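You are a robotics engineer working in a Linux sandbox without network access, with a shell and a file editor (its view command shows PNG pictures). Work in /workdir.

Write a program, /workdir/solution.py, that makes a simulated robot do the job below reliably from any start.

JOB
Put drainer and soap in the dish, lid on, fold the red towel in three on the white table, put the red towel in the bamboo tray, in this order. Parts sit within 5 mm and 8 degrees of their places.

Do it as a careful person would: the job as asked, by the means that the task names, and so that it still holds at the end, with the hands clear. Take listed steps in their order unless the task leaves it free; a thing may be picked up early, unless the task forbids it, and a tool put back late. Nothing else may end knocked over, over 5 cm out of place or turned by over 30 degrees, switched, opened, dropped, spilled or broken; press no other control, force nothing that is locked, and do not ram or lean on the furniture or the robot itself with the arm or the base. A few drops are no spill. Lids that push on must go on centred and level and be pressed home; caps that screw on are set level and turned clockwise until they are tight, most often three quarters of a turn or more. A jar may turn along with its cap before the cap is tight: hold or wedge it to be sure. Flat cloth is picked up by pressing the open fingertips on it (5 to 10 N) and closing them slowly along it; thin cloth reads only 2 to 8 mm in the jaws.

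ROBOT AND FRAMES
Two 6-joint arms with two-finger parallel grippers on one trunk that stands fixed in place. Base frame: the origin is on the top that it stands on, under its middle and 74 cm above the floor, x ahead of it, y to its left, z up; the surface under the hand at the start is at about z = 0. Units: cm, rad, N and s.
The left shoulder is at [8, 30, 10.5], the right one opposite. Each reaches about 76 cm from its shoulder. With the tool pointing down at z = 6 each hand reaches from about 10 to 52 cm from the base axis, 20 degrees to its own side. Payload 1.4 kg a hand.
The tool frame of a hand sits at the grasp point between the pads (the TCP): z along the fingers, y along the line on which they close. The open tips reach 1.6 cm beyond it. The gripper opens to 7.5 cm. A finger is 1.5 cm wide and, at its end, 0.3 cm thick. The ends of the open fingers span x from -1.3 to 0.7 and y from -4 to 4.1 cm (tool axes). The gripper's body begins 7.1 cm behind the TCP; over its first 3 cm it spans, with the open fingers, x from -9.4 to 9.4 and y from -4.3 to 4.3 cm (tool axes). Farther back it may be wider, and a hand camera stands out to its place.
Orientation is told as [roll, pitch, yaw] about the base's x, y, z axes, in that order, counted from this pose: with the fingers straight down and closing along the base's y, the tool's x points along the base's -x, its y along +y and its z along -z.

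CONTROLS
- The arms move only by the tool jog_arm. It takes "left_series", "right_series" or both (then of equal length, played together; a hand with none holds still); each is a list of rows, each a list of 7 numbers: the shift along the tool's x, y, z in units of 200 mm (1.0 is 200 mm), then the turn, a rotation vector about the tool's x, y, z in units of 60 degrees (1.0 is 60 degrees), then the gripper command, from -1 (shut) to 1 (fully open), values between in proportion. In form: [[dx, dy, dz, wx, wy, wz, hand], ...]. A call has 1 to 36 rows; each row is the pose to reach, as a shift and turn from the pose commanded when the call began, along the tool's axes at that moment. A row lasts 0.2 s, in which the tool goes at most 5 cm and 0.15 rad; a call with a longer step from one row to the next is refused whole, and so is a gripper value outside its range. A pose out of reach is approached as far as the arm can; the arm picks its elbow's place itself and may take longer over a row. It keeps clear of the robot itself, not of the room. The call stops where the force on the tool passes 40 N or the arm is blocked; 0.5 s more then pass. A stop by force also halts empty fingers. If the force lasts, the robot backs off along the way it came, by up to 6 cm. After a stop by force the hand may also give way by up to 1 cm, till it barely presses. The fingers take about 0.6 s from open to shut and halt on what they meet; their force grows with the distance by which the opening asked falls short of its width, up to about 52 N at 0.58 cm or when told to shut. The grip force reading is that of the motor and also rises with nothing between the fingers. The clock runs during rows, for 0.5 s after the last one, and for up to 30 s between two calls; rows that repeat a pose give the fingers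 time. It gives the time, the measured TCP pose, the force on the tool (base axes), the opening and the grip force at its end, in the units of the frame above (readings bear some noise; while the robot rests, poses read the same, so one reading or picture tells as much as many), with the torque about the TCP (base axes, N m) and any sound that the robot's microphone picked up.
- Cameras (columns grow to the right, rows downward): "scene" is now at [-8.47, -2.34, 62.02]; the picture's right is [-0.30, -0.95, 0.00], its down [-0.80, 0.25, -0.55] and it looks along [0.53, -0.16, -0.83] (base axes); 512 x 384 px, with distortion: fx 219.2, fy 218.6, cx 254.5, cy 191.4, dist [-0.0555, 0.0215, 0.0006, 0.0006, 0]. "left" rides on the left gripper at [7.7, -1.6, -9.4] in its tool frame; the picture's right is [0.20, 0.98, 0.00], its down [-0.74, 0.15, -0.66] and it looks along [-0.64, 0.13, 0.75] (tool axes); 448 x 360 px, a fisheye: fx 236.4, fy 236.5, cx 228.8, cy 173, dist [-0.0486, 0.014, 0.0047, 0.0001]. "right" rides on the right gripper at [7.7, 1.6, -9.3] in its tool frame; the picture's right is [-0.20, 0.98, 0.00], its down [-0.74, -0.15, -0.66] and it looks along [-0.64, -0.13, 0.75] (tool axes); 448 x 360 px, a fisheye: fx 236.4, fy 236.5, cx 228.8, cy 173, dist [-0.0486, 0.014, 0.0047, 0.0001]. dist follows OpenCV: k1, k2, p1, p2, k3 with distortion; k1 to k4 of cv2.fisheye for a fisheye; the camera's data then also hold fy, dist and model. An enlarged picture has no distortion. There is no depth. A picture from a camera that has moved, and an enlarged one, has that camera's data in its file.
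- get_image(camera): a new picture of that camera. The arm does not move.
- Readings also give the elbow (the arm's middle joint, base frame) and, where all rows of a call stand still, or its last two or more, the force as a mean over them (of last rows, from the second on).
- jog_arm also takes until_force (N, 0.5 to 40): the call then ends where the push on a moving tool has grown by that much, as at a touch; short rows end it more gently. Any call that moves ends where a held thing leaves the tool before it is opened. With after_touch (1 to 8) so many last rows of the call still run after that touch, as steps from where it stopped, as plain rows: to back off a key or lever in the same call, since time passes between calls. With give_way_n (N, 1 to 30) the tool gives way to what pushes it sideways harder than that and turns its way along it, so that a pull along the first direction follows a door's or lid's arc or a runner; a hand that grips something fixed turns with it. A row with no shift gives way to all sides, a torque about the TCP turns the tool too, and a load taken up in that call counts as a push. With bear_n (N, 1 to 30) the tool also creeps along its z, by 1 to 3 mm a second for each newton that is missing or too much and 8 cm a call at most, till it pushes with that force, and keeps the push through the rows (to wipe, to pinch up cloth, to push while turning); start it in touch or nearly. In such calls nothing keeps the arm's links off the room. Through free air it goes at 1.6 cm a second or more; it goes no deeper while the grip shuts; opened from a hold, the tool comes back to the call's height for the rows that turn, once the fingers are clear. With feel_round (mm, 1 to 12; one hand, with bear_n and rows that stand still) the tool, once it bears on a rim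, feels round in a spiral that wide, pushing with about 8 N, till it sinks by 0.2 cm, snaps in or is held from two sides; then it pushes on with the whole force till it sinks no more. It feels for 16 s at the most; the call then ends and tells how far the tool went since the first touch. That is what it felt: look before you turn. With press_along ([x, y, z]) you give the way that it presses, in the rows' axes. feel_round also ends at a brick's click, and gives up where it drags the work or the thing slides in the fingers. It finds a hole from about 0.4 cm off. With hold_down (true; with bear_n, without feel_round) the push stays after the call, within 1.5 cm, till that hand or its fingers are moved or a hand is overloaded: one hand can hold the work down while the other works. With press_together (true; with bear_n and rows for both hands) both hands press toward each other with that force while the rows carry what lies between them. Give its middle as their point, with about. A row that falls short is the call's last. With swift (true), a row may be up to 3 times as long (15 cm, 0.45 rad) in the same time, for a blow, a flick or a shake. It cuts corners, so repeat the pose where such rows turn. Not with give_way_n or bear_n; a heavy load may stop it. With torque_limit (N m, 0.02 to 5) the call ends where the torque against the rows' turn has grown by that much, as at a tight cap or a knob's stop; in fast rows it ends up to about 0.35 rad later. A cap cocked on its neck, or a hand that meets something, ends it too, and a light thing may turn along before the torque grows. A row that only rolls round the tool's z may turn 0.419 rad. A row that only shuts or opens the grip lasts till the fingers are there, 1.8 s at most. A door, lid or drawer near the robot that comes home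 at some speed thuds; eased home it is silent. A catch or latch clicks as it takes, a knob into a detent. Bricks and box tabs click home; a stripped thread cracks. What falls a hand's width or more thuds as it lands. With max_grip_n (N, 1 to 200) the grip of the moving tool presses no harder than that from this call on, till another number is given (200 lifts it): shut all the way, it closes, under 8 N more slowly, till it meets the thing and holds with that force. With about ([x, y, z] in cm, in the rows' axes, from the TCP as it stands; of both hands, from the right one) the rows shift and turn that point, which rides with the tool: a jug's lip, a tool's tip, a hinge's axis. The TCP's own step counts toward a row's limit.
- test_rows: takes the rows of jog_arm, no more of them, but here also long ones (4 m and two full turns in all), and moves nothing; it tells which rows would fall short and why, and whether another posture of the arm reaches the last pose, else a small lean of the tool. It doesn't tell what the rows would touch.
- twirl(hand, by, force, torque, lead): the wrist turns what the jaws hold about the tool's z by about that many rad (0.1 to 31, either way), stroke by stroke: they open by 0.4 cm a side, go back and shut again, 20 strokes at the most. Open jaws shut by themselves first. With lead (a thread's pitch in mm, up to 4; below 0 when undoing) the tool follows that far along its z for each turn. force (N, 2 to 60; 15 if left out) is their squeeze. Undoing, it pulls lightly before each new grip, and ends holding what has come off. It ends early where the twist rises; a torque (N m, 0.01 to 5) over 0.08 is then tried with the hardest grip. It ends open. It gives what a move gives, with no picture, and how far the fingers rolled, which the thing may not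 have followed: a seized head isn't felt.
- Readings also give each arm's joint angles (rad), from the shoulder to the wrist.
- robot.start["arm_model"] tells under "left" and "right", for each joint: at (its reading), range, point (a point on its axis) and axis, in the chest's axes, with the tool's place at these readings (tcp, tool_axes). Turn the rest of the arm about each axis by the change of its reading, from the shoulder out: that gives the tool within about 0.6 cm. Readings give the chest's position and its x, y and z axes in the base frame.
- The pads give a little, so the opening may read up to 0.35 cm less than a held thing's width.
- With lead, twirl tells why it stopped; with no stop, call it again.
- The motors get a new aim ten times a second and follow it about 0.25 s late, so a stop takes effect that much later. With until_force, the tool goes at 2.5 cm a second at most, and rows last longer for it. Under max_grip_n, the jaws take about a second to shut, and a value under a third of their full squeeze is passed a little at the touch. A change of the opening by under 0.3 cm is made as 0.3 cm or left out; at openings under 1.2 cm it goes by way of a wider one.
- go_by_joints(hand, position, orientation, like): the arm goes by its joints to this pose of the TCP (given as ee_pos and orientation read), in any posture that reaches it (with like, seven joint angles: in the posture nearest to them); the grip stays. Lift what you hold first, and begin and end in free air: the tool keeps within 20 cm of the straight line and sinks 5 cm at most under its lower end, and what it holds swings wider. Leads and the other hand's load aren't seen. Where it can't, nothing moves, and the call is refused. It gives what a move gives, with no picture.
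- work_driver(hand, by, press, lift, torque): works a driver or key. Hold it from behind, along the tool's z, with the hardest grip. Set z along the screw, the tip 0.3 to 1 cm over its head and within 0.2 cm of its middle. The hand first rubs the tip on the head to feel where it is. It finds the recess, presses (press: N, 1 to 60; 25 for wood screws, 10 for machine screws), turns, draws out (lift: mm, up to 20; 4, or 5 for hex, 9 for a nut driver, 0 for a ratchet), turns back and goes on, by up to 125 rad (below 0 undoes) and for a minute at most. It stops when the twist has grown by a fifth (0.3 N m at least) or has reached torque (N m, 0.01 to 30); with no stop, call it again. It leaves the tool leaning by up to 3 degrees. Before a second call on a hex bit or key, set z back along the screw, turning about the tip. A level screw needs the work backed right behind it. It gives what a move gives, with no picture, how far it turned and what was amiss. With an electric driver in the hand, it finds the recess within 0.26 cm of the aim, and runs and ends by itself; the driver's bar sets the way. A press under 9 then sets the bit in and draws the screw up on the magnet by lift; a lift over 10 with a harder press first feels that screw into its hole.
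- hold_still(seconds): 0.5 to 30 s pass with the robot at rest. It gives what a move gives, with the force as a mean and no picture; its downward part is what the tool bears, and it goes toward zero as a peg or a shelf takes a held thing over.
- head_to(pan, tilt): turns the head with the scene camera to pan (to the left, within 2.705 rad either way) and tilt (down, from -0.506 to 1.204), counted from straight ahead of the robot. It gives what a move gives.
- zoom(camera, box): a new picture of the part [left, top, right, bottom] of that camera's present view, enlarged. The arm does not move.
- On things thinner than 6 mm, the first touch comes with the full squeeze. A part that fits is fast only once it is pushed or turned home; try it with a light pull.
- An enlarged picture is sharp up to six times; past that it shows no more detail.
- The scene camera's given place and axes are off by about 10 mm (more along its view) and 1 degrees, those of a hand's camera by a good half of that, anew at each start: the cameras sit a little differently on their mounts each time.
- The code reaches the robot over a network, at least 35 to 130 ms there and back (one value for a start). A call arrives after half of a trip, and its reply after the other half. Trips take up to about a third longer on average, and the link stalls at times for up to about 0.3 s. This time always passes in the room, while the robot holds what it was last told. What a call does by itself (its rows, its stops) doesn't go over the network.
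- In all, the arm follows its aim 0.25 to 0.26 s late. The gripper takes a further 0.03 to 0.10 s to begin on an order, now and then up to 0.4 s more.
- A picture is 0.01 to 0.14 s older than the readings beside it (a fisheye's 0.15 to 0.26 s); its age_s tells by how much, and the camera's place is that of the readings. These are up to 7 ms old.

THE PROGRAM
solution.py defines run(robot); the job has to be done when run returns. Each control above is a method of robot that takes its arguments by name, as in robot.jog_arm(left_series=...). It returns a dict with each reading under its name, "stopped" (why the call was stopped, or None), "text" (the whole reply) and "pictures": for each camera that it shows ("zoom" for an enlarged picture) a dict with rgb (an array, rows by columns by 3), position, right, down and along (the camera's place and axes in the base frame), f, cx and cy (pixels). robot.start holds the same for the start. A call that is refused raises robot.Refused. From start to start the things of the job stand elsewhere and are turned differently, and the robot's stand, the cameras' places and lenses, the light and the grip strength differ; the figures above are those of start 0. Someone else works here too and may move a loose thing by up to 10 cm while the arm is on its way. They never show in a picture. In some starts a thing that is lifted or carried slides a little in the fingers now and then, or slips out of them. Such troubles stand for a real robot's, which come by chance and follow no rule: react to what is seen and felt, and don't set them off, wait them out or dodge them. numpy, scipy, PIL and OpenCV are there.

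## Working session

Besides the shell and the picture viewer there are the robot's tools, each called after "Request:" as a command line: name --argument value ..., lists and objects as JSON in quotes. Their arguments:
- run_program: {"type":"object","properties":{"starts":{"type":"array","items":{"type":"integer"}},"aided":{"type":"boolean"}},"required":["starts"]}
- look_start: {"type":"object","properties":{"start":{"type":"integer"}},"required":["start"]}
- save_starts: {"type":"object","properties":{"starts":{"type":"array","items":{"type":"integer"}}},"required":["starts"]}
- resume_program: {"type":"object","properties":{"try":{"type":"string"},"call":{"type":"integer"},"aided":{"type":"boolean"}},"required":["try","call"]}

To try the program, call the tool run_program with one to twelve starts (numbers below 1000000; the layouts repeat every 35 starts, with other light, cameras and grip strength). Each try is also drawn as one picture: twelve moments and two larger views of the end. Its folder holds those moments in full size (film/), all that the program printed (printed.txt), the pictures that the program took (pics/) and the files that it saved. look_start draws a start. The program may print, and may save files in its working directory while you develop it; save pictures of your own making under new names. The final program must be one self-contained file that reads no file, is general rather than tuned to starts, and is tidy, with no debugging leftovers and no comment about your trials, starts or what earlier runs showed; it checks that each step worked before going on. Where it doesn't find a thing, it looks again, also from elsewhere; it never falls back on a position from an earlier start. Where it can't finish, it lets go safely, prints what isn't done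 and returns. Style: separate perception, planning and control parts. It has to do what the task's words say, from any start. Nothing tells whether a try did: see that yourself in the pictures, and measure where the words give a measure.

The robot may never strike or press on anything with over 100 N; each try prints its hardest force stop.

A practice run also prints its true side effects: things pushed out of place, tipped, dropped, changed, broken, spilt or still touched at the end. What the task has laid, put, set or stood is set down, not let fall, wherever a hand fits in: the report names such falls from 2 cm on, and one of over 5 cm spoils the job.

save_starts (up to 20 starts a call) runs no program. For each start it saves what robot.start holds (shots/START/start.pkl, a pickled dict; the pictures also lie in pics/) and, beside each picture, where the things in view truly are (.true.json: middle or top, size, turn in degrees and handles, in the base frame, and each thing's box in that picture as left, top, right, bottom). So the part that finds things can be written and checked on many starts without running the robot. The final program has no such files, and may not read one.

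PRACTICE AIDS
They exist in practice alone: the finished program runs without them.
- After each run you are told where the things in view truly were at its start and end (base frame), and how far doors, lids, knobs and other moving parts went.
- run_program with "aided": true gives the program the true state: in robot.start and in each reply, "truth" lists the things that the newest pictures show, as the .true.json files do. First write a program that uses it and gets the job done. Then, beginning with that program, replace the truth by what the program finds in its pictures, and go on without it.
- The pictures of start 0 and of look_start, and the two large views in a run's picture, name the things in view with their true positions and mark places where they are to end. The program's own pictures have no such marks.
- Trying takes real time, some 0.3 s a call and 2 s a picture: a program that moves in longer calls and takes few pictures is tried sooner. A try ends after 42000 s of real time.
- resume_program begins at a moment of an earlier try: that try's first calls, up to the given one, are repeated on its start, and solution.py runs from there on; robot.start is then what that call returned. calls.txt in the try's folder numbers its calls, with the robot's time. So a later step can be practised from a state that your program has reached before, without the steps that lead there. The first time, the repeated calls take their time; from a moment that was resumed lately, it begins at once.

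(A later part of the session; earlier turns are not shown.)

```bash
cd /workdir/dev/src && cat 40_percep.py 42_things.py
```

```text
# ======================================================================================================================
# Perception: cameras and colours
# ======================================================================================================================

@dataclass
class View:
    """A picture with its camera.

    The columns of `axes` are the picture's right, its down and the line of sight; `hidden` marks the robot itself.
    """
    rgb: np.ndarray
    position: np.ndarray
    axes: np.ndarray
    matrix: np.ndarray
    distortion: np.ndarray
    fisheye: bool
    hidden: np.ndarray = False

    @classmethod
    def of(cls, picture):
        matrix = np.array([[picture["f"], 0, picture["cx"]], [0, picture.get("fy", picture["f"]), picture["cy"]],
                           [0, 0, 1.0]])
        axes = Rotation.from_matrix(np.array([picture["right"], picture["down"], picture["along"]]).T).as_matrix()
        return cls(np.asarray(picture["rgb"]), np.array(picture["position"], float), axes, matrix,
                   np.array(picture.get("dist", np.zeros(5)), float), picture.get("model") == "fisheye")

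    def moved(self, correction):
        """The same picture from a camera that is shifted and turned by six numbers in its own axes."""
        return replace(self, position=self.position + self.axes @ correction[:3],
                       axes=self.axes @ rotation_matrix(correction[3:]))

    def project(self, points):
        local = (np.asarray(points, float) - self.position) @ self.axes
        across = np.maximum(np.hypot(local[..., 0], local[..., 1]), 1e-9)
        if self.fisheye:
            angle = np.arctan2(across, local[..., 2])
            flat = local[..., :2] * (angle * np.polyval([*self.distortion[::-1], 1], angle ** 2) / across)[..., None]
        else:
            k1, k2, p1, p2, k3 = self.distortion
            x, y = np.moveaxis(local[..., :2] / np.maximum(local[..., 2:], 1e-3), -1, 0)
            r2 = x * x + y * y
            gain = np.polyval([k3, k2, k1, 1], np.minimum(r2, 3.0))
            flat = np.stack([x * gain + 2 * p1 * x * y + p2 * (r2 + 2 * x * x),
                             y * gain + 2 * p2 * x * y + p1 * (r2 + 2 * y * y)], -1)
        return flat * self.matrix[[0, 1], [0, 1]] + self.matrix[:2, 2]

    def rays(self, pixels):
        pixels = np.asarray(pixels, float)
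        flat = (pixels - self.matrix[:2, 2]) / self.matrix[[0, 1], [0, 1]]
        if self.fisheye:
            angle = radius = np.maximum(np.linalg.norm(flat, axis=-1, keepdims=True), 1e-9)
            for _ in range(6):
                angle = radius / np.polyval([*self.distortion[::-1], 1], angle ** 2)
            local = np.concatenate([flat / radius * np.sin(angle), np.cos(angle)], -1)
        else:
            if self.distortion.any():
                flat = cv2.undistortPoints(pixels.reshape(-1, 1, 2), self.matrix, self.distortion).reshape(flat.shape)
            local = unit(at_height(flat, 1.0))
        return local @ self.axes.T

    def on_plane(self, pixels, height):
        """Where the pixels' rays meet the level plane at this height."""
        rays = self.rays(pixels)
        return self.position + rays * ((height - self.position[2]) / np.minimum(rays[..., 2], -1e-3))[..., None]

    def sees(self, points, border=2):
        pixels = self.project(points)
        ahead = (np.asarray(points, float) - self.position) @ self.axes[:, 2] > 0.5
        return ahead & np.all((pixels >= border) & (pixels < np.array(self.rgb.shape[1::-1]) - 1 - border), -1)


def sample(image, pixels):
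    """Interpolated values of an image at an array of pixel places."""
    pixels = np.asarray(pixels, np.float32)
    grid = pixels.reshape(-1, pixels.shape[-2], 2) if pixels.ndim > 1 else pixels.reshape(1, 1, 2)
    values = cv2.remap(image, grid, None, cv2.INTER_LINEAR, borderMode=cv2.BORDER_REPLICATE)
    return values.reshape(pixels.shape[:-1] + image.shape[2:])


def scale_at(view, point):
    """Pixels to a centimetre."""
    return np.linalg.norm(view.project(point + 0.1 * view.axes[:, 0]) - view.project(point)) * 10


def hull_mask(view, groups, margin=0.0):
    """The pixels inside the convex hull of any of these groups of pixels, or within a margin of it."""
    mask = np.zeros(view.rgb.shape[:2], np.uint8)
    for pixels in groups:
        hull = cv2.convexHull(np.clip(np.round(pixels), -4000, 4000).astype(np.int32).reshape(-1, 2))
        cv2.fillPoly(mask, [hull], 1)
        cv2.polylines(mask, [hull], True, 1, 1 + int(2 * margin))
    return mask.astype(bool)


# Each material's hue, how far that may stray (degrees), and its least saturation in the shade and in glare.
COLOURS = {"red": (6, 14, 0.38, 0.32), "wood": (35, 13, 0.29, 0.16), "teal": (160, 48, 0.12, 0.12),
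           "purple": (276, 42, 0.12, 0.12)}
FINGERTIP = np.array([0.48, 0.17, 1.6])
FINGER = np.array([[0.55, 0, 1.6], [0.55, 0.35, 1.6], [-0.6, 0, 1.6], [0.6, 0, -1], [-1.3, 0, -1], [0.5, 2.4, -5],
                   [0.5, 2.6, -7], [0.3, 0, -7], [-4, 0, -7], [-4, 2.6, -7], [-0.3, 1.3, -2]])
PLATE_HOLES = np.array([[4, 21, 0.1], [8, 21, 0.1], [4, 25, 0.1], [8, 25, 0.1], [4, 35, 0.1], [4, 39, 0.1]])


def white_point(rgb):
    """The colour of the bright, nearly grey surfaces in a picture, with a mean of one."""
    pixels = rgb[::3, ::3].reshape(-1, 3).astype(np.float32)
    high, low = pixels.max(1), pixels.min(1)
    pixels = pixels[(high < 250) & (low > 0.55 * high) & (low > 40)]
    if len(pixels) < 200:
        return None
    pixels = pixels[pixels.sum(1) >= np.percentile(pixels.sum(1), 60)]
    return np.median(pixels / pixels.mean(1, keepdims=True), 0)


def balanced(rgb, white):
    """The picture as floats without its colour cast; burnt-out pixels stay white."""
    rgb = rgb.astype(np.float32)
    burnt = np.clip((rgb.max(-1, keepdims=True) - 240) / 15, 0, 1) * (rgb.min(-1, keepdims=True) > 190)
    return (rgb / white * (1 - burnt) + rgb.max(-1, keepdims=True) * burnt).astype(np.float32) / 255


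def colour_strength(rgb, material):
    """How much each pixel looks like the material, from 0 to 1."""
    hue, spread, *saturations = COLOURS[material]
    hsv = cv2.cvtColor(cv2.GaussianBlur(rgb, (0, 0), 0.8), cv2.COLOR_RGB2HSV)
    saturation = np.interp(hsv[..., 2], (0.55, 0.85), saturations).astype(np.float32)
    by_hue = 0.5 + (spread - np.abs(wrap(hsv[..., 0] - hue, 360))) / (0.6 * spread)
    by_saturation = 0.5 + (hsv[..., 1] - saturation) / np.minimum(1.2 * saturation, 0.2)
    by_chroma = hsv[..., 1] * hsv[..., 2] / 0.045 - 0.5
    return np.clip(np.minimum(np.minimum(by_hue, by_saturation), by_chroma), 0, 1)


def colour_mask(rgb, material):
    return colour_strength(rgb, material) > 0.5


def fingertips(pose, opening):
    """The two corners of the fingers that stand out farthest in the hand's own picture."""
    return pose[0] + (FINGERTIP + [0, opening / 2, 0]) * [[1, -1, 1], [1, 1, 1]] @ pose[1].T


def find_fingertip(brightness, guess):
    """The apex of the dark finger that reaches up to about this pixel, or None where the contrast is poor."""
    zoom, (left, top) = 4, np.round(guess).astype(int) - (28, 24)
    window = cv2.resize(brightness[top:top + 64, left:left + 56], None, fx=zoom, fy=zoom, interpolation=cv2.INTER_CUBIC)
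    dark, bright = np.percentile(window, 6), np.percentile(window[:40 * zoom], 30)
    if bright < 1.7 * dark + 0.06:
        return None
    labels, _ = ndimage.label(window < (1.2 * dark + 0.8 * bright) / 2)
    at_foot = np.bincount(labels[-1], minlength=2)[1:]
    rows, columns = np.nonzero(labels == at_foot.argmax() + 1)
    if not at_foot.any() or rows.min() == 0:
        return None
    apex = rows < rows.min() + 2 * zoom
    return (np.array([columns[apex].mean(), rows.min()]) + 0.5) / zoom - 0.5 + (left, top)


def mount_correction(view, tips, brightness):
    """The shift of a hand's camera that puts the fingertips where its picture shows them, or None."""
    found = [find_fingertip(brightness, pixel) for pixel in view.project(tips)]
    if any(pixel is None for pixel in found):
        return None
    spread = np.array([0.3, 0.3, 0.75, 0.008, 0.008, 0.008])
    fit = least_squares(lambda x: np.append((view.moved(x * spread).project(tips) - found).ravel() / 0.5, x), np.zeros(6))
    return fit.x * spread if fit.cost < 14 else None


def find_holes(view, holes):
    """Pairs of a base plate's hole and the pixel at which a close-up shows it."""
    brightness = cv2.GaussianBlur(view.rgb.max(-1), (0, 0), 1.0)
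    size = np.linalg.norm(view.project(holes[0] + [0, 0.55, 0]) - view.project(holes[0]))
    plate = cv2.morphologyEx(brightness, cv2.MORPH_OPEN, np.ones((int(2 * size), int(2 * size))))
    table = np.percentile(brightness, 80)
    labels, count = ndimage.label((brightness - plate > 0.35 * (table - plate)) & (plate < 0.62 * table))
    spots = []
    for index, box in enumerate(ndimage.find_objects(labels), 1):
        rows, columns = np.nonzero(labels[box] == index)
        extent = np.array([np.ptp(columns), np.ptp(rows)]) + 1
        if extent.min() > 0.7 * size and extent.max() < 1.5 * size and len(rows) > 0.65 * extent.prod():
            spots.append((columns.mean() + box[1].start, rows.mean() + box[0].start))
    if not spots:
        return []
    offsets = np.array(spots)[None] - view.project(holes)[:, None]
    misses = np.linalg.norm(offsets[None] - offsets.reshape(-1, 1, 1, 2), axis=-1)
    votes = (misses.min(2) < 1.2 * size).sum(1) - np.linalg.norm(offsets.reshape(-1, 2), axis=1) / (7 * size)
    misses = misses[votes.argmax()]
    return [(hole, spots[row.argmin()]) for hole, row in zip(holes, misses) if row.min() < 1.2 * size]


def scene_correction(whole, close_ups):
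    """The shift of the scene camera that puts the holes of the base plates where the close-ups show them, or None."""
    holes, pixels = [], []
    for hand, view in close_ups.items():
        found = find_holes(view, PLATE_HOLES * [1, SIDE[hand], 1])
        if len(found) < 3:
            return None
        holes += [hole for hole, _ in found]
        pixels += [whole.project(view.on_plane(pixel, 0.0)) for _, pixel in found]
    spread = np.array([0.6, 0.6, 0.9, 0.011, 0.011, 0.011])
    holes, pixels = np.array(holes), np.array(pixels)
    while len(holes) >= 6:
        fit = least_squares(lambda x: np.append((whole.moved(x * spread).project(holes) - pixels).ravel() / 0.08, x),
                            np.zeros(6))
        misses = np.linalg.norm(fit.fun[:-6].reshape(-1, 2), axis=1)
        if misses.max() < 4:
            return fit.x * spread
        holes, pixels = np.delete(holes, misses.argmax(), 0), np.delete(pixels, misses.argmax(), 0)
    return None


def robot_mask(view, camera, arms):
    """The part of a picture that the robot hides."""
    if camera in HANDS:
        fingers = [placed((FINGER + [0, arms.width(camera) / 2, 0]) * [1, side, 1], arms.pose(camera)) for side in (-1, 1)]
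        unlit = ndimage.binary_opening(view.rgb.max(-1) < 0.1, iterations=4)
        return hull_mask(view, [view.project(finger) for finger in fingers], 3) | ndimage.binary_dilation(unlit, iterations=4)
    groups = []
    for hand in HANDS:
        for centre, radius in list(zip(*arm_spheres(hand, arms.joints(hand), arms.width(hand))))[5:]:
            ray = unit(centre - view.position)
            if ray @ view.axes[:, 2] > 0.5:
                across = unit(np.cross(ray, view.axes[:, 1]))
                ring = direction(np.arange(0, 6.2, 0.52)) @ np.stack([across, np.cross(ray, across)])
                groups.append(view.project(centre + radius * ring))
    return hull_mask(view, groups)


class Eyes:
    """Takes pictures, and gives them free of colour cast and with the cameras' places corrected."""

    def __init__(self, arms):
        self.arms = arms
        self.white = {camera: np.ones(3) for camera in ("scene", *HANDS)}
        self.correction = {camera: np.zeros(6) for camera in self.white}
        self.mounts = {hand: [] for hand in HANDS}
        for camera, picture in arms.reading.get("pictures", {}).items():
            self.develop(camera, picture)

    def develop(self, camera, picture):
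        view = View.of(picture)
        white = white_point(view.rgb)
        if white is not None:
            self.white[camera] = white
        view.rgb = balanced(view.rgb, self.white[camera])
        if camera in HANDS and self.arms.opening[camera] == OPEN and len(self.mounts[camera]) < 5:
            tips = fingertips(self.arms.pose(camera), self.arms.width(camera))
            mount = mount_correction(view, tips, view.rgb.max(-1))
            if mount is not None:
                self.mounts[camera].append(mount)
                self.correction[camera] = np.median(self.mounts[camera], 0)
        return self.corrected(camera, view)

    def corrected(self, camera, view):
        view = view.moved(self.correction[camera])
        return replace(view, hidden=robot_mask(view, camera, self.arms))

    def look(self, camera):
        return self.develop(camera, self.arms.call("get_image", camera=camera)["pictures"][camera])

    def enlarge(self, camera, whole, points):
        """A close-up that holds these points; `whole` is a picture of that camera from where it is now."""
        pixels = whole.project(np.reshape(points, (-1, 3)))
        frame = np.array(whole.rgb.shape[1::-1], float)
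        size = frame * np.clip((np.ptp(pixels, axis=0) / frame).max(), 1 / 6, 0.98)
        corner = np.clip((pixels.min(0) + pixels.max(0) - size) / 2, 0, frame - size - 0.01)
        reply = self.arms.call("zoom", camera=camera, box=[float(value) for value in (*corner, *(corner + size))])
        view = View.of(reply["pictures"]["zoom"])
        view.rgb = balanced(view.rgb, self.white[camera])
        return self.corrected(camera, view)

    def calibrate_scene(self):
        """Corrects the scene camera's place by the base plates, which have to be in view."""
        self.correction["scene"] = np.zeros(6)
        whole = self.look("scene")
        plates = {hand: self.enlarge("scene", whole, arm_base(hand) + [[-6, -13, 0], [6, 13, 0]]) for hand in HANDS}
        correction = scene_correction(whole, plates)
        if correction is not None:
            self.correction["scene"] = correction
        return correction is not None
# ======================================================================================================================
# Perception: rigid things
# ======================================================================================================================

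def rounded_ring(half_length, half_width, radius, height):
    angles = np.radians(np.arange(0, 91, 15)[None] + np.arange(0, 360, 90)[:, None])
    corners = np.array([[1, 1], [-1, 1], [-1, -1], [1, -1]]) * (half_length - radius, half_width - radius)
    return at_height((corners[:, None] + radius * direction(angles)).reshape(-1, 2), height)


def bulged_ring(half_length, half_width, power, height):
    rays = direction(np.radians(np.arange(0, 360, 7.5)))
    return at_height(rays / np.linalg.norm(rays, power, axis=1, keepdims=True) * (half_length, half_width), height)


class Shape:
    """A thing as the convex hull of some rings. Its origin is the middle of its foot, and x runs along its length.

    Below `mirrors` its sides show the table rather than their own colour.
    """

    def __init__(self, name, material, height, rings, mirrors=-1.0):
        self.name, self.material, self.height, self.mirrors = name, material, height, mirrors
        self.points = np.concatenate(rings)
        self.half = self.points[:, :2].max(0)


DISH = Shape("dish", "teal", 1.3, [bulged_ring(6.17, 4.56, 4.9, 0.1), bulged_ring(6.2, 4.59, 4.9, 0.3),
                                   rounded_ring(5.05, 3.45, 1.65, 1.2)])
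DRAINER = Shape("drainer", "wood", 1.3, [rounded_ring(4.2, 2.6, 0.1, height) for height in (0.55, 1.3)])
SOAP = Shape("soap", "purple", 1.9, [rounded_ring(3.1 - inset, 2.0 - inset, 0.6 - inset, height)
                                     for inset, height in ((0.3, 0.08), (0, 0.55), (0, 1.35), (0.3, 1.82))])
LID = Shape("lid", "teal", 6.3, [rounded_ring(5.67 - inset, 4.07 - inset, 2.1 - inset, height)
                                 for inset, height in ((0, 0), (0, 3.6), (0.13, 4.0), (0.6, 4.2))], mirrors=3.0)
TRAY = Shape("tray", "wood", 2.8, [rounded_ring(18.5 - inset, 12.5 - inset, 1.6 - inset, height)
                                   for inset, height in ((0.2, 0), (0, 0.4), (0, 2.6), (0.2, 2.8))])
TABLE_HALF = np.array([69.0, 35.0])
SEAT = {DRAINER: 0.6, SOAP: 1.9, LID: 0.5}


def outline(view, shape, pose, count=96):
    """Evenly spaced points of the thing's outline as this camera sees it, in the thing's own frame."""
    rays = placed(shape.points, pose) - view.position
    along = unit(rays.mean(0))
    right = unit(np.cross(view.axes[:, 1], along))
    flat = rays @ np.stack([right, np.cross(along, right)], 1) / (rays @ along)[:, None]
    hull = cv2.convexHull(flat.astype(np.float32), returnPoints=False)[:, 0]
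    hull = np.append(hull, hull[0])
    length = np.append(0, np.cumsum(np.linalg.norm(np.diff(flat[hull], axis=0), axis=1)))
    marks = np.linspace(0, length[-1], count, endpoint=False)
    return np.stack([np.interp(marks, length, column) for column in shape.points[hull].T], 1)


def silhouette(view, shape, pose, margin=0.0):
    pixels = view.project(placed(outline(view, shape, pose, 48), pose))
    return hull_mask(view, [pixels], margin * scale_at(view, pose[0]))


def material_map(view, shape):
    """Where the picture shows the thing's material, with its slots filled in."""
    strength = colour_strength(view.rgb, shape.material)
    if shape is DRAINER:
        slot = int(0.45 * view.matrix[0, 0] / (view.position[2] / max(-view.axes[2, 2], 0.6))) | 1
        strength = cv2.morphologyEx(strength, cv2.MORPH_CLOSE, cv2.getStructuringElement(cv2.MORPH_ELLIPSE, (slot + 2,) * 2))
    return strength


def edges_near(rgb, strength, hidden, pixels, reach):
    """For the points of an outline: the outward normal, the edge's place, whether there is one, and whether that is unknown.

    The edge is the steepest change of colour close to where the material ends.
    """
    outward = -normal(unit(np.roll(pixels, -1, 0) - np.roll(pixels, 1, 0)))
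    along = np.linspace(-1.4, 1.4, 57) * reach
    places = pixels[:, None] + outward[:, None] * along[:, None]
    step = along[1] - along[0]
    blur = max(1.0 / step, 1.0)
    profile = sample(strength, places)
    fall = -ndimage.gaussian_filter1d(profile, blur, axis=1, order=1) * blur * 2.5
    beyond = np.maximum.accumulate(ndimage.uniform_filter1d(profile, 5, axis=1)[:, ::-1], 1)[:, ::-1]
    beyond = beyond[:, np.minimum(np.arange(57) + int(3 * blur) + 2, 56)]
    best = (fall * (1.05 - beyond) * (np.abs(along) <= reach)).argmax(1)
    change = np.linalg.norm(ndimage.gaussian_filter1d(sample(rgb, places), blur, axis=1, order=1), axis=-1)
    weight = ((change + 1e-4) * np.exp(-((along - along[best, None]) / max(2.5, step)) ** 2)) ** 6
    edges = pixels + outward * (weight @ along / weight.sum(1))[:, None]
    inside = np.all((edges > 3) & (edges < np.array(strength.shape[::-1]) - 4), 1)
    found, within = fall[np.arange(len(pixels)), best] > 0.2, sample(rgb, pixels - 3 * outward)
    washed_out = ~found & ((within.min(-1) > 0.93) | (within.max(-1) < 0.17))
    return outward, edges, found, (sample(hidden, edges) > 0.1) | (sample(hidden, pixels) > 0.1) | ~inside | washed_out


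def shifted(pose, change):
    return pose[0] + change[:3], rotation_matrix(change[3:]) @ pose[1]


ON_TABLE = np.array([5, 5, 1e-3, 1e-4, 1e-4, 1])


def fit_outline(view, shape, pose, spread=ON_TABLE, hidden=False, reaches=(1.2, 0.6, 0.3, 0.25)):
    """The pose near this one in which the outline lies on the picture's edges.

    Also gives the share of the outline's visible part that agrees, and the share of it that is visible. Glare eats
    into glazed things, so on them an edge well inside the outline counts for little.
    """
    strength, hidden = material_map(view, shape), (view.hidden | hidden).astype(np.float32)
    change, glare = np.zeros(6), 2.0 if shape.material == "teal" else 50.0
    for reach in reaches:
        now = shifted(pose, change * spread)
        points = outline(view, shape, now)
        scale = scale_at(view, now[0])
        outward, edges, found, unknown = edges_near(view.rgb, strength, hidden, view.project(placed(points, now)),
                                                    max(reach * scale, 2.5))
        unknown |= points[:, 2] < shape.mirrors
        found, noise = found & ~unknown, max(0.03, 0.006 * shape.half[0]) * scale + 0.5

        def misses(x):
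            return ((view.project(placed(points, shifted(pose, x * spread))) - edges) * outward).sum(1)

        def costs(x):
            error = misses(x)[found] / (noise + 0.25 * (reach - reaches[-1]) * scale)
            error = np.where(error > 0, glare * np.tanh(error / glare), error)
            return np.append(np.sign(error) * np.sqrt(np.log1p(error ** 2)) * 0.6, x)

        change = least_squares(costs, change, method="lm", diff_step=1e-4, xtol=1e-4).x
    agrees = found & (np.abs(misses(change)) < 2 * noise)
    return shifted(pose, change * spread), agrees.sum() / max((~unknown).sum(), 1), (~unknown).mean()


def search_outline(view, shape, pose, reach, turns=(0.0,), hidden=False):
    """The pose, slid sideways by up to `reach` and turned, whose outline best parts the material from what is round it."""
    strength, known = material_map(view, shape), (~(view.hidden | hidden)).astype(np.float32)
    band = 0.09 * shape.half[0] + 0.1
    slides = at_height(square_grid((0, 0), reach, band * 0.8).reshape(-1, 2), 0.0)
    best = (-np.inf, pose)
    for turn in turns:
        turned = (pose[0], turn_about(2, turn) @ pose[1])
        points = outline(view, shape, turned, 40)
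        pixels = view.project(placed(points, turned))
        outward = -normal(unit(np.roll(pixels, -1, 0) - np.roll(pixels, 1, 0))) * band * scale_at(view, pose[0])
        keep = points[:, 2] >= shape.mirrors
        pixels = view.project(placed(points[keep], turned) + slides[:, None])
        inner, outer = pixels - outward[keep], pixels + outward[keep]
        weight = sample(known, inner) * sample(known, outer)
        scores = ((sample(strength, inner) - sample(strength, outer)) * weight).sum(1) / (weight.sum(1) + 20)
        if scores.max() > best[0]:
            best = (scores.max(), (pose[0] + slides[scores.argmax()], turned[1]))
    return best[1], best[0]


def find_table(view):
    """The pose of the table top: the rectangle that is brighter than its surroundings all along its edge."""
    length, width = (2 * TABLE_HALF).astype(int)
    white = np.log(view.rgb.min(-1) + 0.05)
    known = (view.rgb.max(-1) > 0.15) & ~colour_mask(view.rgb, "red") & ~colour_mask(view.rgb, "teal")
    best = (-np.inf, None)
    for yaw in np.radians(np.arange(0, 180, 1.0)):
        grid = placed(at_height(square_grid((0, 0), 120, 1.0), 0.0), standing((25, 10), yaw))
        pixels = view.project(grid)
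        values, seen = sample(white, pixels), sample(known.astype(np.float32), pixels) * view.sees(grid)
        score = 0.0
        for axis, span, gap in ((0, length, width), (1, width, length)):
            rise = np.clip(np.roll(values, -1, axis) - np.roll(values, 1, axis), -0.25, 0.25)
            rise *= np.roll(seen, -1, axis) * np.roll(seen, 1, axis)
            rise = ndimage.uniform_filter1d(rise, span, 1 - axis, mode="constant") * span
            score += ndimage.shift(rise, np.eye(2)[axis] * gap / 2, order=0)
            score -= ndimage.shift(rise, -np.eye(2)[axis] * gap / 2, order=0)
        if score.max() > best[0]:
            best = (score.max(), standing(grid.reshape(-1, 3)[score.argmax()], yaw))
    return best[1]


def table_margin(table, points):
    """How far inside the table's edge the points are."""
    local = (np.asarray(points, float)[..., :2] - table[0][:2]) @ table[1][:2, :2]
    return (TABLE_HALF - np.abs(local)).min(-1)


def patches(view, table, material, size, height, without=False):
    """The places on the table where most of a material lies within about `size`, the best first."""
    grid = at_height(square_grid((35, 10), 85, 0.5), height)
    strength = colour_strength(view.rgb, material) * ~(view.hidden | without)
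    amount = sample(strength.astype(np.float32), view.project(grid)) * view.sees(grid) * (table_margin(table, grid) > -1)
    amount = cv2.GaussianBlur(amount, (0, 0), size)
    peaks = (amount == ndimage.maximum_filter(amount, int(3 * size) | 1)) & (amount > 0.1)
    return grid[peaks][np.argsort(-amount[peaks])][:, :2]
```

```bash
cd /workdir/dev/src && cat 44_scene.py 45_towel.py 50_plan.py
```

```text
# ======================================================================================================================
# Perception: the scene
# ======================================================================================================================

ALL_TURNS = np.radians(np.arange(0, 180, 10))
IN_AIR = np.array([1.5, 1.5, 1.0, 0.05, 0.05, 0.1])
FIRST_SIGHT = np.array([1.5, 1.5, 0.45, 0.03, 0.03, 0.1])
NEXT_SIGHT = np.array([1.0, 1.0, 0.15, 0.02, 0.02, 0.05])
REVISITED = np.array([0.6, 0.6, 0.12, 0.008, 0.008, 0.03])
IN_HAND = np.array([0.5, 0.5, 0.4, 0.04, 0.04, 0.05])


@dataclass
class Scene:
    """What is known of the table top: the things' poses, other tall things, and points of the towel with its height."""
    table: tuple
    poses: dict = field(default_factory=dict)
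    clutter: list = field(default_factory=list)
    cloth: np.ndarray = field(default_factory=lambda: np.zeros((0, 3)))

    def rest_height(self, shape, xy):
        in_dish = shape in SEAT and DISH in self.poses and distance(xy, self.poses[DISH][0]) < 2.5
        return SEAT[shape] if in_dish else 0.0

    def seat(self, shape):
        """Where a part belongs."""
        return raised(self.poses[DISH], SEAT[shape])

    def seat_error(self, shape):
        """How a part is off its place: in x, in y and in its turn."""
        pose, seat = self.poses[shape], self.seat(shape)
        return np.append((pose[0] - seat[0])[:2], wrap(yaw_of(pose) - yaw_of(seat), np.pi))

    def over_dish(self, shape):
        return distance(self.poses[shape][0], self.poses[DISH][0]) < 5


def confusing(view, shape, poses):
    """The part of a picture in which other things cover this one's outline or blend with it."""
    mask = np.zeros(view.rgb.shape[:2], bool)
    for other, pose in poses.items():
        above = shape in poses and pose[0][2] + other.height > poses[shape][0][2] + shape.height + 0.2
        if other is not shape and (above or other.material == shape.material) and view.sees(pose[0], -200):
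            mask |= silhouette(view, other, pose, 0.25)
    return mask


def around(pose, shape, margin):
    return placed(shape.points * (1 + margin / np.append(shape.half, shape.height)), pose)


def fit_on_table(view, shape, pose, scene, reach, turns):
    hidden = confusing(view, shape, {**scene.poses, shape: pose})
    pose, _ = search_outline(view, shape, pose, reach, turns, hidden)
    pose = standing(pose[0], yaw_of(pose), scene.rest_height(shape, pose[0]))
    reaches = (2.0, 1.0, 0.6) if shape is TRAY else (0.9, 0.5, 0.3, 0.25)
    pose, agrees, visible = fit_outline(view, shape, pose, ON_TABLE, hidden, reaches)
    return standing(pose[0], yaw_of(pose), pose[0][2]), agrees * min(visible / 0.2, 1)


def find_thing(eyes, camera, whole, shape, scene):
    """Looks for a thing where it was last seen, then wherever its colour shows. Gives its pose, or None."""
    sure, best = 0.88 if shape.material == "teal" else 0.7, (None, 0.5)
    if shape in scene.poses:
        last = scene.poses[shape]
        last = standing(last[0], yaw_of(last), scene.rest_height(shape, last[0]))
        view = eyes.enlarge(camera, whole, around(last, shape, 2.5))
        best = max(best, fit_on_table(view, shape, last, scene, 1.0, (-0.12, 0.0, 0.12)), key=lambda fit: fit[1])
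    others = {other: pose for other, pose in scene.poses.items() if other.material == shape.material}
    size = 16 if shape is TRAY else 5
    for xy in patches(whole, scene.table, shape.material, size, 1.0, confusing(whole, shape, others))[:4]:
        if best[1] > sure:
            break
        guess = standing(xy, 0.0, scene.rest_height(shape, xy))
        view = eyes.enlarge(camera, whole, at_height(square_grid(xy, shape.half[0] + 5, 2), 1.0))
        best = max(best, fit_on_table(view, shape, guess, scene, 0.25 * size + 2.5, ALL_TURNS), key=lambda fit: fit[1])
    note('found', shape.name, best[1], best[0] and best[0][0])
    return best[0]


def find_clutter(view, scene):
    """Places of greenish things other than the dish and its lid."""
    known = [pose[0] for shape, pose in scene.poses.items() if shape.material == "teal"]
    return [xy for xy in patches(view, scene.table, "teal", 5, 6.0) if all(distance(xy, place) > 11 for place in known)]


def cloth_points(view, table):
    """Points that cover the towel, with a guess at its height: low near its outline, higher within."""
    grid, strength = square_grid((35, 10), 75, 1.0), colour_strength(view.rgb, "red")
    levels = np.array([sample(strength, view.project(at_height(grid, z))) > 0.5 for z in np.arange(0.3, 6, 1.0)])
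    red = ndimage.binary_opening(levels[0] & view.sees(at_height(grid, 0)) & (table_margin(table, grid) > -8))
    height = np.minimum(1.2 * ndimage.distance_transform_edt(red), np.cumprod(levels, 0).sum(0))
    return at_height(grid, height)[::2, ::2][red[::2, ::2]]


def fit_by_hand(view, shape, poses, reach, spread=IN_AIR):
    """The pose of a thing in a hand's picture, as the arm's readings place it.

    It is searched for within `reach` of where it is expected. With no reach, a thing that hardly shows is taken to be
    there.
    """
    hidden = confusing(view, shape, poses) | ndimage.binary_dilation(colour_mask(view.rgb, "red"), iterations=3)
    pose = search_outline(view, shape, poses[shape], reach, (-0.1, 0.0, 0.1), hidden)[0] if reach else poses[shape]
    pose, agrees, visible = fit_outline(view, shape, pose, spread, hidden, (0.9, 0.5, 0.3, 0.25))
    note('fit', shape.name, agrees, visible, pose[0] - poses[shape][0], np.degrees(rotation_vector(pose[1] @ poses[shape][1].T)))
    keep_fit(view, shape, pose, hidden)
    if visible < 0.16 and not reach:
        return poses[shape]
    if visible < 0.16 or agrees < (0.5 if reach else 0.3):
        raise Failed(f"the {shape.name} is not where it should be")
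    return pose


def seating_error(view, shape, dish):
    """How a hand's picture shows a part to be off its place in x, in y and in its turn; None if it is not down."""
    part = fit_by_hand(view, shape, {DISH: dish, shape: compose(dish, standing((0, 0), 0.0, SEAT[shape]))}, 0.0, IN_HAND)
    dish = fit_by_hand(view, DISH, {DISH: dish, shape: part}, 0.0, REVISITED)
    offset, rot = compose(inverted(dish), part)
    note('SITS', shape.name, offset, np.degrees(np.arccos(rot[2, 2])), 'true', truth_error(shape))
    if (offset[2] - SEAT[shape]) / 0.5 + np.arccos(rot[2, 2]) / 0.09 > (1.2 if shape is LID else 3.0):
        return None
    return np.append((turn_about(2, yaw_of(dish)) @ offset)[:2], wrap(heading(rot[:, 0]), np.pi))
# ======================================================================================================================
# Perception: the towel
# ======================================================================================================================

CLOTH = 0.3
WIDTH, LENGTH = 30.0, 45.3


def cloth_map(view, grid, height):
    """For points of a level plane: 1 where the picture shows the towel, -1 where something bright, else 0."""
    red = colour_mask(view.rgb, "red")
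    brightness = view.rgb.max(-1)
    unknown = ndimage.binary_dilation(~red & (brightness < 0.3 * np.percentile(brightness, 90)), iterations=1)
    signs = np.where(red, 1.0, np.where(unknown, 0.0, -1.0)).astype(np.float32)
    points = at_height(grid, height)
    return sample(signs, view.project(points)) * view.sees(points).astype(np.float32)


def find_corner(view, guess, inward, height=CLOTH, reach=3.0):
    """The towel's corner near a guess: its tip, the heading that halves it and how well a wedge fits there (0 to 1)."""
    radius = 3.2

    def best_wedge(centre, reach, step, middles, spreads):
        grid, offsets = square_grid(centre, reach + radius, step), square_grid((0, 0), radius, step)
        signs, out = cloth_map(view, grid, height), np.linalg.norm(offsets, axis=-1)
        fits = []
        for middle, spread in itertools.product(middles, spreads):
            beyond = np.abs(wrap(heading(offsets) - middle)) - spread
            band = (out < radius) & (out * np.sin(np.minimum(np.abs(beyond), np.pi / 2)) < 0.9)
            inside, outside = band & (beyond < 0), band & (beyond > 0)
            wedge = (inside / inside.sum() - outside / outside.sum()).astype(np.float32) / 2
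            _, score, _, (column, row) = cv2.minMaxLoc(cv2.matchTemplate(signs, wedge, cv2.TM_CCORR))
            fits.append((grid[row + len(offsets) // 2, column + len(offsets) // 2], middle, score))
        return max(fits, key=lambda fit: fit[2])

    tip, middle, _ = best_wedge(guess, reach, 0.2, inward + np.radians(np.arange(-36, 37, 9)), np.radians([38, 45]))
    return best_wedge(tip, 0.6, 0.1, middle + np.radians([-6, -3, 0, 3, 6]), np.radians([36, 41, 45, 50]))


@dataclass
class Corner:
    """A point of the towel's outline that juts out. `inward` halves it; `quality` is 1 for a flat, square corner."""
    tip: np.ndarray
    inward: float
    quality: float = 1.0
    index: int = 0


class Towel:
    """The lying towel as one picture shows it: its outline (anticlockwise, in even steps) and its corners."""

    STEP, GRAIN = 0.5, 0.25

    def __init__(self, view, near, height=CLOTH):
        grid = square_grid(near, 40, self.GRAIN)
        red = ndimage.binary_fill_holes(ndimage.binary_closing(cloth_map(view, grid, height) > 0, iterations=2))
        contours, _ = cv2.findContours(ndimage.binary_opening(red).astype(np.uint8), cv2.RETR_EXTERNAL, cv2.CHAIN_APPROX_NONE)
        contour = max(contours, key=cv2.contourArea, default=None)
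        self.area = 0.0 if contour is None else cv2.contourArea(contour) * self.GRAIN ** 2
        if self.area < 60:
            raise Failed("the towel does not show")
        cells = ndimage.gaussian_filter1d(contour[::-1, 0].astype(float), 1.0, axis=0, mode="wrap")
        length = np.append(0, np.cumsum(np.linalg.norm(np.diff(cells, axis=0), axis=1))) * self.GRAIN
        cells = np.stack([np.interp(np.arange(0, length[-1], self.STEP), length, column) for column in cells.T], 1)
        self.outline = grid[0, 0] + cells * self.GRAIN
        self.middle = grid[red].mean(0)
        inner = ndimage.binary_erosion(red, iterations=3)
        shade = np.log(sample(view.rgb[..., 0].copy(), view.project(at_height(grid, height))) + 0.03)
        slope = ndimage.gaussian_gradient_magnitude(shade, 1.0) / self.GRAIN
        self.inside, self.creases = grid[inner], np.clip(slope[inner] / 0.3, 0, 1)
        self.corners = self.find_corners()

    def creased(self, points, reach):
        """How creased the cloth is within reach of these points, from 0 to 1."""
        near = distance(self.inside[:, None], np.reshape(points, (-1, 2))).min(1) < reach
        return self.creases[near].mean() if near.any() else 1.0

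    def stretch(self, first, last):
        """The part of the outline that leads from one index to another."""
        return self.outline[(first + np.arange((last - first) % len(self.outline) + 1)) % len(self.outline)]

    def find_corners(self, span=8):
        ahead, behind = (unit(np.roll(self.outline, by, 0) - self.outline) for by in (-span, span))
        angle = (heading(behind) - heading(ahead)) % (2 * np.pi)
        corners = []
        for index in np.flatnonzero((angle == ndimage.minimum_filter1d(angle, 2 * span, mode="wrap")) & (angle < 2.5)):
            sides = self.stretch(index + 2, index + span), self.stretch(index - span, index - 2)[::-1]
            first, second = (heading(side[-1] - side[0]) for side in sides)
            spread, tip = (second - first) % (2 * np.pi), self.outline[index]
            flaws = [(spread - np.pi / 2) / 0.7, (angle[index] - spread) / 0.6, self.creased(tip, 4.5) / 0.6]
            corners.append(Corner(tip, heading(ahead[index]) + angle[index] / 2, np.exp(-np.dot(flaws, flaws)), index))
        return corners

    def likely_edges(self):
        """Pairs of corners that may be the two ends of a short edge, the likeliest first."""
        rated = []
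        for first, second in itertools.permutations(self.corners, 2):
            edge, apart = self.stretch(first.index, second.index), distance(first.tip, second.tip)
            if 13 < apart < WIDTH + 3 and len(edge) < len(self.outline) / 2:
                score = first.quality + second.quality + max(first.quality, second.quality) + 2 * apart / WIDTH
                score -= 2 * self.creased(edge[::4], 3.0) + max(len(edge) * self.STEP - WIDTH - 3, 0) / 6
                rated.append((score, first, second))
        return [pair for _, *pair in sorted(rated, key=lambda entry: -entry[0])]

    def open_edges(self):
        """The short edges that lie straight and flat with both their corners."""
        edges = []
        for first, second in self.likely_edges():
            along = unit(second.tip - first.tip)
            bow = np.abs((self.stretch(first.index, second.index) - first.tip) @ normal(along)).max()
            skew = max(abs(wrap(first.inward - heading(along) - np.pi / 4)), abs(wrap(second.inward - heading(-along) + np.pi / 4)))
            if distance(first.tip, second.tip) > WIDTH - 2.6 and bow < 2.0 and skew < 0.3 and min(first.quality, second.quality) > 0.6:
                edges.append((first, second))
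        return edges

    def box(self):
        """The least rectangle round the towel: its middle, the heading of its length, its length and its width."""
        middle, size, degrees = cv2.minAreaRect(self.outline.astype(np.float32))
        return np.array(middle), np.radians(degrees) + (size[0] < size[1]) * np.pi / 2, max(size), min(size)

    def is_stack(self):
        _, _, length, width = self.box()
        return abs(length - WIDTH - 1) < 3.5 and abs(width - LENGTH / 3 - 2) < 3.5 and self.area > 0.83 * length * width

    def outside(self, tray):
        """The share of the towel that lies outside the tray."""
        local = placed(at_height(self.inside, 0.0), inverted(tray))[:, :2]
        return np.any(np.abs(local) > TRAY.half, 1).mean()


def seen_twice(near, near_eye, far, far_eye, highest):
    """Where a point is that a near and a far camera place differently on the table, since it stands up from there."""
    near_slope, far_slope = ((place - eye[:2]) / eye[2] for place, eye in ((near, near_eye), (far, far_eye)))
    apart = near_slope - far_slope
    return near - near_slope * np.clip((near - far) @ apart / (apart @ apart + 0.16), 0, highest)


def find_end(view, end, reach=3.0):
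    """The middle of the folded towel's end in a hand's picture, and how clearly it shows (0 to 1)."""
    ahead, across = np.meshgrid(np.arange(-reach - 1, reach + 1.01, 0.1), np.arange(-7, 7.1, 0.5))
    signs = cloth_map(view, at_site(np.append(end.tip, end.inward + np.pi), ahead, across), 0.5)
    profile = signs.sum(0) / (np.abs(signs).sum(0) + 1)
    fall = np.convolve(profile, np.append(-np.ones(10), np.ones(10)) / 20, "valid")
    return end.tip - (ahead[0, 10 + fall.argmax()] - 0.05) * direction(end.inward), fall.max()


def lower_edge(view, site, reach):
    """The site of the edge that trails on the table under the hanging towel, or None if it does not lie straight."""
    found = [find_corner(view, at_site(site, 0, SIDE[hand] * WIDTH / 2), site[2] - SIDE[hand] * np.pi / 4, reach=reach) for hand in HANDS]
    (left, _, left_score), (right, _, right_score) = found
    note('lower edge', site, site_between(left, right), distance(left, right), left_score, right_score)
    straight = min(left_score, right_score) > 0.78 and abs(distance(left, right) - WIDTH + 0.5) < 2.2
    return site_between(left, right) if straight else None


# ======================================================================================================================
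# Planning
# ======================================================================================================================

class Obstacles:
    """What stands on the table, as upright blocks: x, y, yaw, half length, half width, corner radius and height."""

    def __init__(self, scene, without=()):
        rows = [(*xy, 0, 6, 6, 6, 12) for xy in scene.clutter]
        rows += [(x, y, 0, 1.3, 1.3, 1.3, z) for x, y, z in scene.cloth]
        for shape, pose in scene.poses.items():
            if shape not in without:
                x, y, z = pose[0]
                rows.append((x, y, yaw_of(pose), *shape.half, 0.2 * shape.half.min(), z + shape.points[:, 2].max()))
                rows.append((x, y, 0, 1, 1, 1, z + shape.height))
        along = scene.table[1][:2, 0]
        along = along * np.sign(along @ (scene.poses[TRAY][0] - scene.table[0])[:2] if TRAY in scene.poses else along[1])
        rows.append((*(scene.table[0][:2] + along * (TABLE_HALF[0] + 50)), heading(along), 51, 150, 1, 200))
        self.blocks = np.array(rows, float)

    def gap(self, centres, radii):
        """The least gap between the blocks and a set of spheres, or each of an array of such sets."""
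        x, y, yaw, half_length, half_width, radius, height = self.blocks.T
        dx, dy = centres[..., :1] - x, centres[..., 1:2] - y
        along = np.abs(dx * np.cos(yaw) + dy * np.sin(yaw)) - half_length + radius
        across = np.abs(dy * np.cos(yaw) - dx * np.sin(yaw)) - half_width + radius
        side = np.hypot(np.maximum(along, 0), np.maximum(across, 0)) + np.minimum(np.maximum(along, across), 0) - radius
        top = centres[..., 2:] - height
        apart = np.hypot(np.maximum(side, 0), np.maximum(top, 0)) + np.minimum(np.maximum(side, top), 0)
        return (apart.min(-1) - radii).min(-1)

    def arm_gap(self, hand, joints, opening):
        """The least gap between an arm and the blocks, the robot itself or, but for the fingers, the table."""
        centres, radii = arm_spheres(hand, joints, opening)
        table = (centres[..., 7:-6, 2] - radii[7:-6]).min(-1)
        return np.minimum(np.minimum(self.gap(centres[..., 7:, :], radii[7:]), table), own_gap((centres, radii)))

    def clearance(self, hand, poses, opening, room=0.08):
        """The arm's least gap for each of an array of tool poses; negative for those that are out of reach."""
        joints = inverse(hand, *poses)
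        in_reach, gaps = joint_room(joints) > room, np.full(joints.shape[:-1], -1.0)
        gaps[in_reach] = self.arm_gap(hand, joints[in_reach], opening)
        return gaps


def other_hand(hand):
    return HANDS[1 - HANDS.index(hand)]


RAISED = np.array([PARKED[1:5], [0.0, 1.45, 1.2, np.pi / 2], [0.45, 1.1, 0.95, np.pi / 2]])


def joint_path(hand, start, goal, opening, obstacles, other):
    """The shortest of a few ways through free air, as closely spaced joint angles, or None."""
    def vias(joints):
        above = [reaching(hand, raised(forward(hand, joints), by), 0.6) for by in (5, 12)]
        return [via for via in above if via is not None] + [np.array([joints[0], *high, joints[5]]) for high in RAISED]

    ways = [[start, *first, *second, goal] for first in [[], *zip(vias(start))] for second in [[], *zip(vias(goal))]]
    for way in sorted(ways, key=lambda way: np.linalg.norm(np.diff(way, axis=0), axis=1).sum()):
        path = np.vstack([start, resample(way, (np.abs(np.diff(way, axis=0)).max(1) / 0.04).astype(int) + 1)])
        spheres = arm_spheres(hand, path, opening)
        tips = spheres[0][:, -2:]
        gaps = np.min([obstacles.arm_gap(hand, path, opening), sphere_gap(spheres, other), tips[..., 2].min(1)], 0)
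        gone = np.append(0, np.cumsum(np.linalg.norm(np.diff(tips[:, 0], axis=0), axis=1)))
        if np.all(gaps >= np.minimum(np.minimum(gaps[0] + 0.15 * gone, gaps[-1] + 0.15 * (gone[-1] - gone)) - 0.4, 2.5)):
            return path
    return None


def rows_needed(hand, path):
    """For each point of a path of joint angles, how many rows it takes to get there."""
    tcps, rots = forward(hand, path)
    turns = np.linalg.norm(rotation_vector(np.swapaxes(rots[:-1], 1, 2) @ rots[1:]), axis=1)
    shifts = np.linalg.norm(np.diff(tcps, axis=0), axis=1)
    return np.append(0, np.cumsum(np.maximum(np.maximum(turns / Arms.ROW_TURN, shifts / Arms.ROW_SHIFT), 1e-6))) * 1.06


def spread_over(hand, path, count):
    """So many points of a path of joint angles, equally far apart in rows."""
    rows = rows_needed(hand, path)
    return np.stack([np.interp(np.linspace(0, rows[-1], count + 1)[1:], rows, column) for column in path.T], 1)


def resample(corners, counts):
    """Points along a polyline, so many to each leg; the first corner is left out."""
    corners = np.array(corners, float)
    return np.concatenate([np.linspace(a, b, n + 1)[1:] for a, b, n in zip(corners, corners[1:], counts)])
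```

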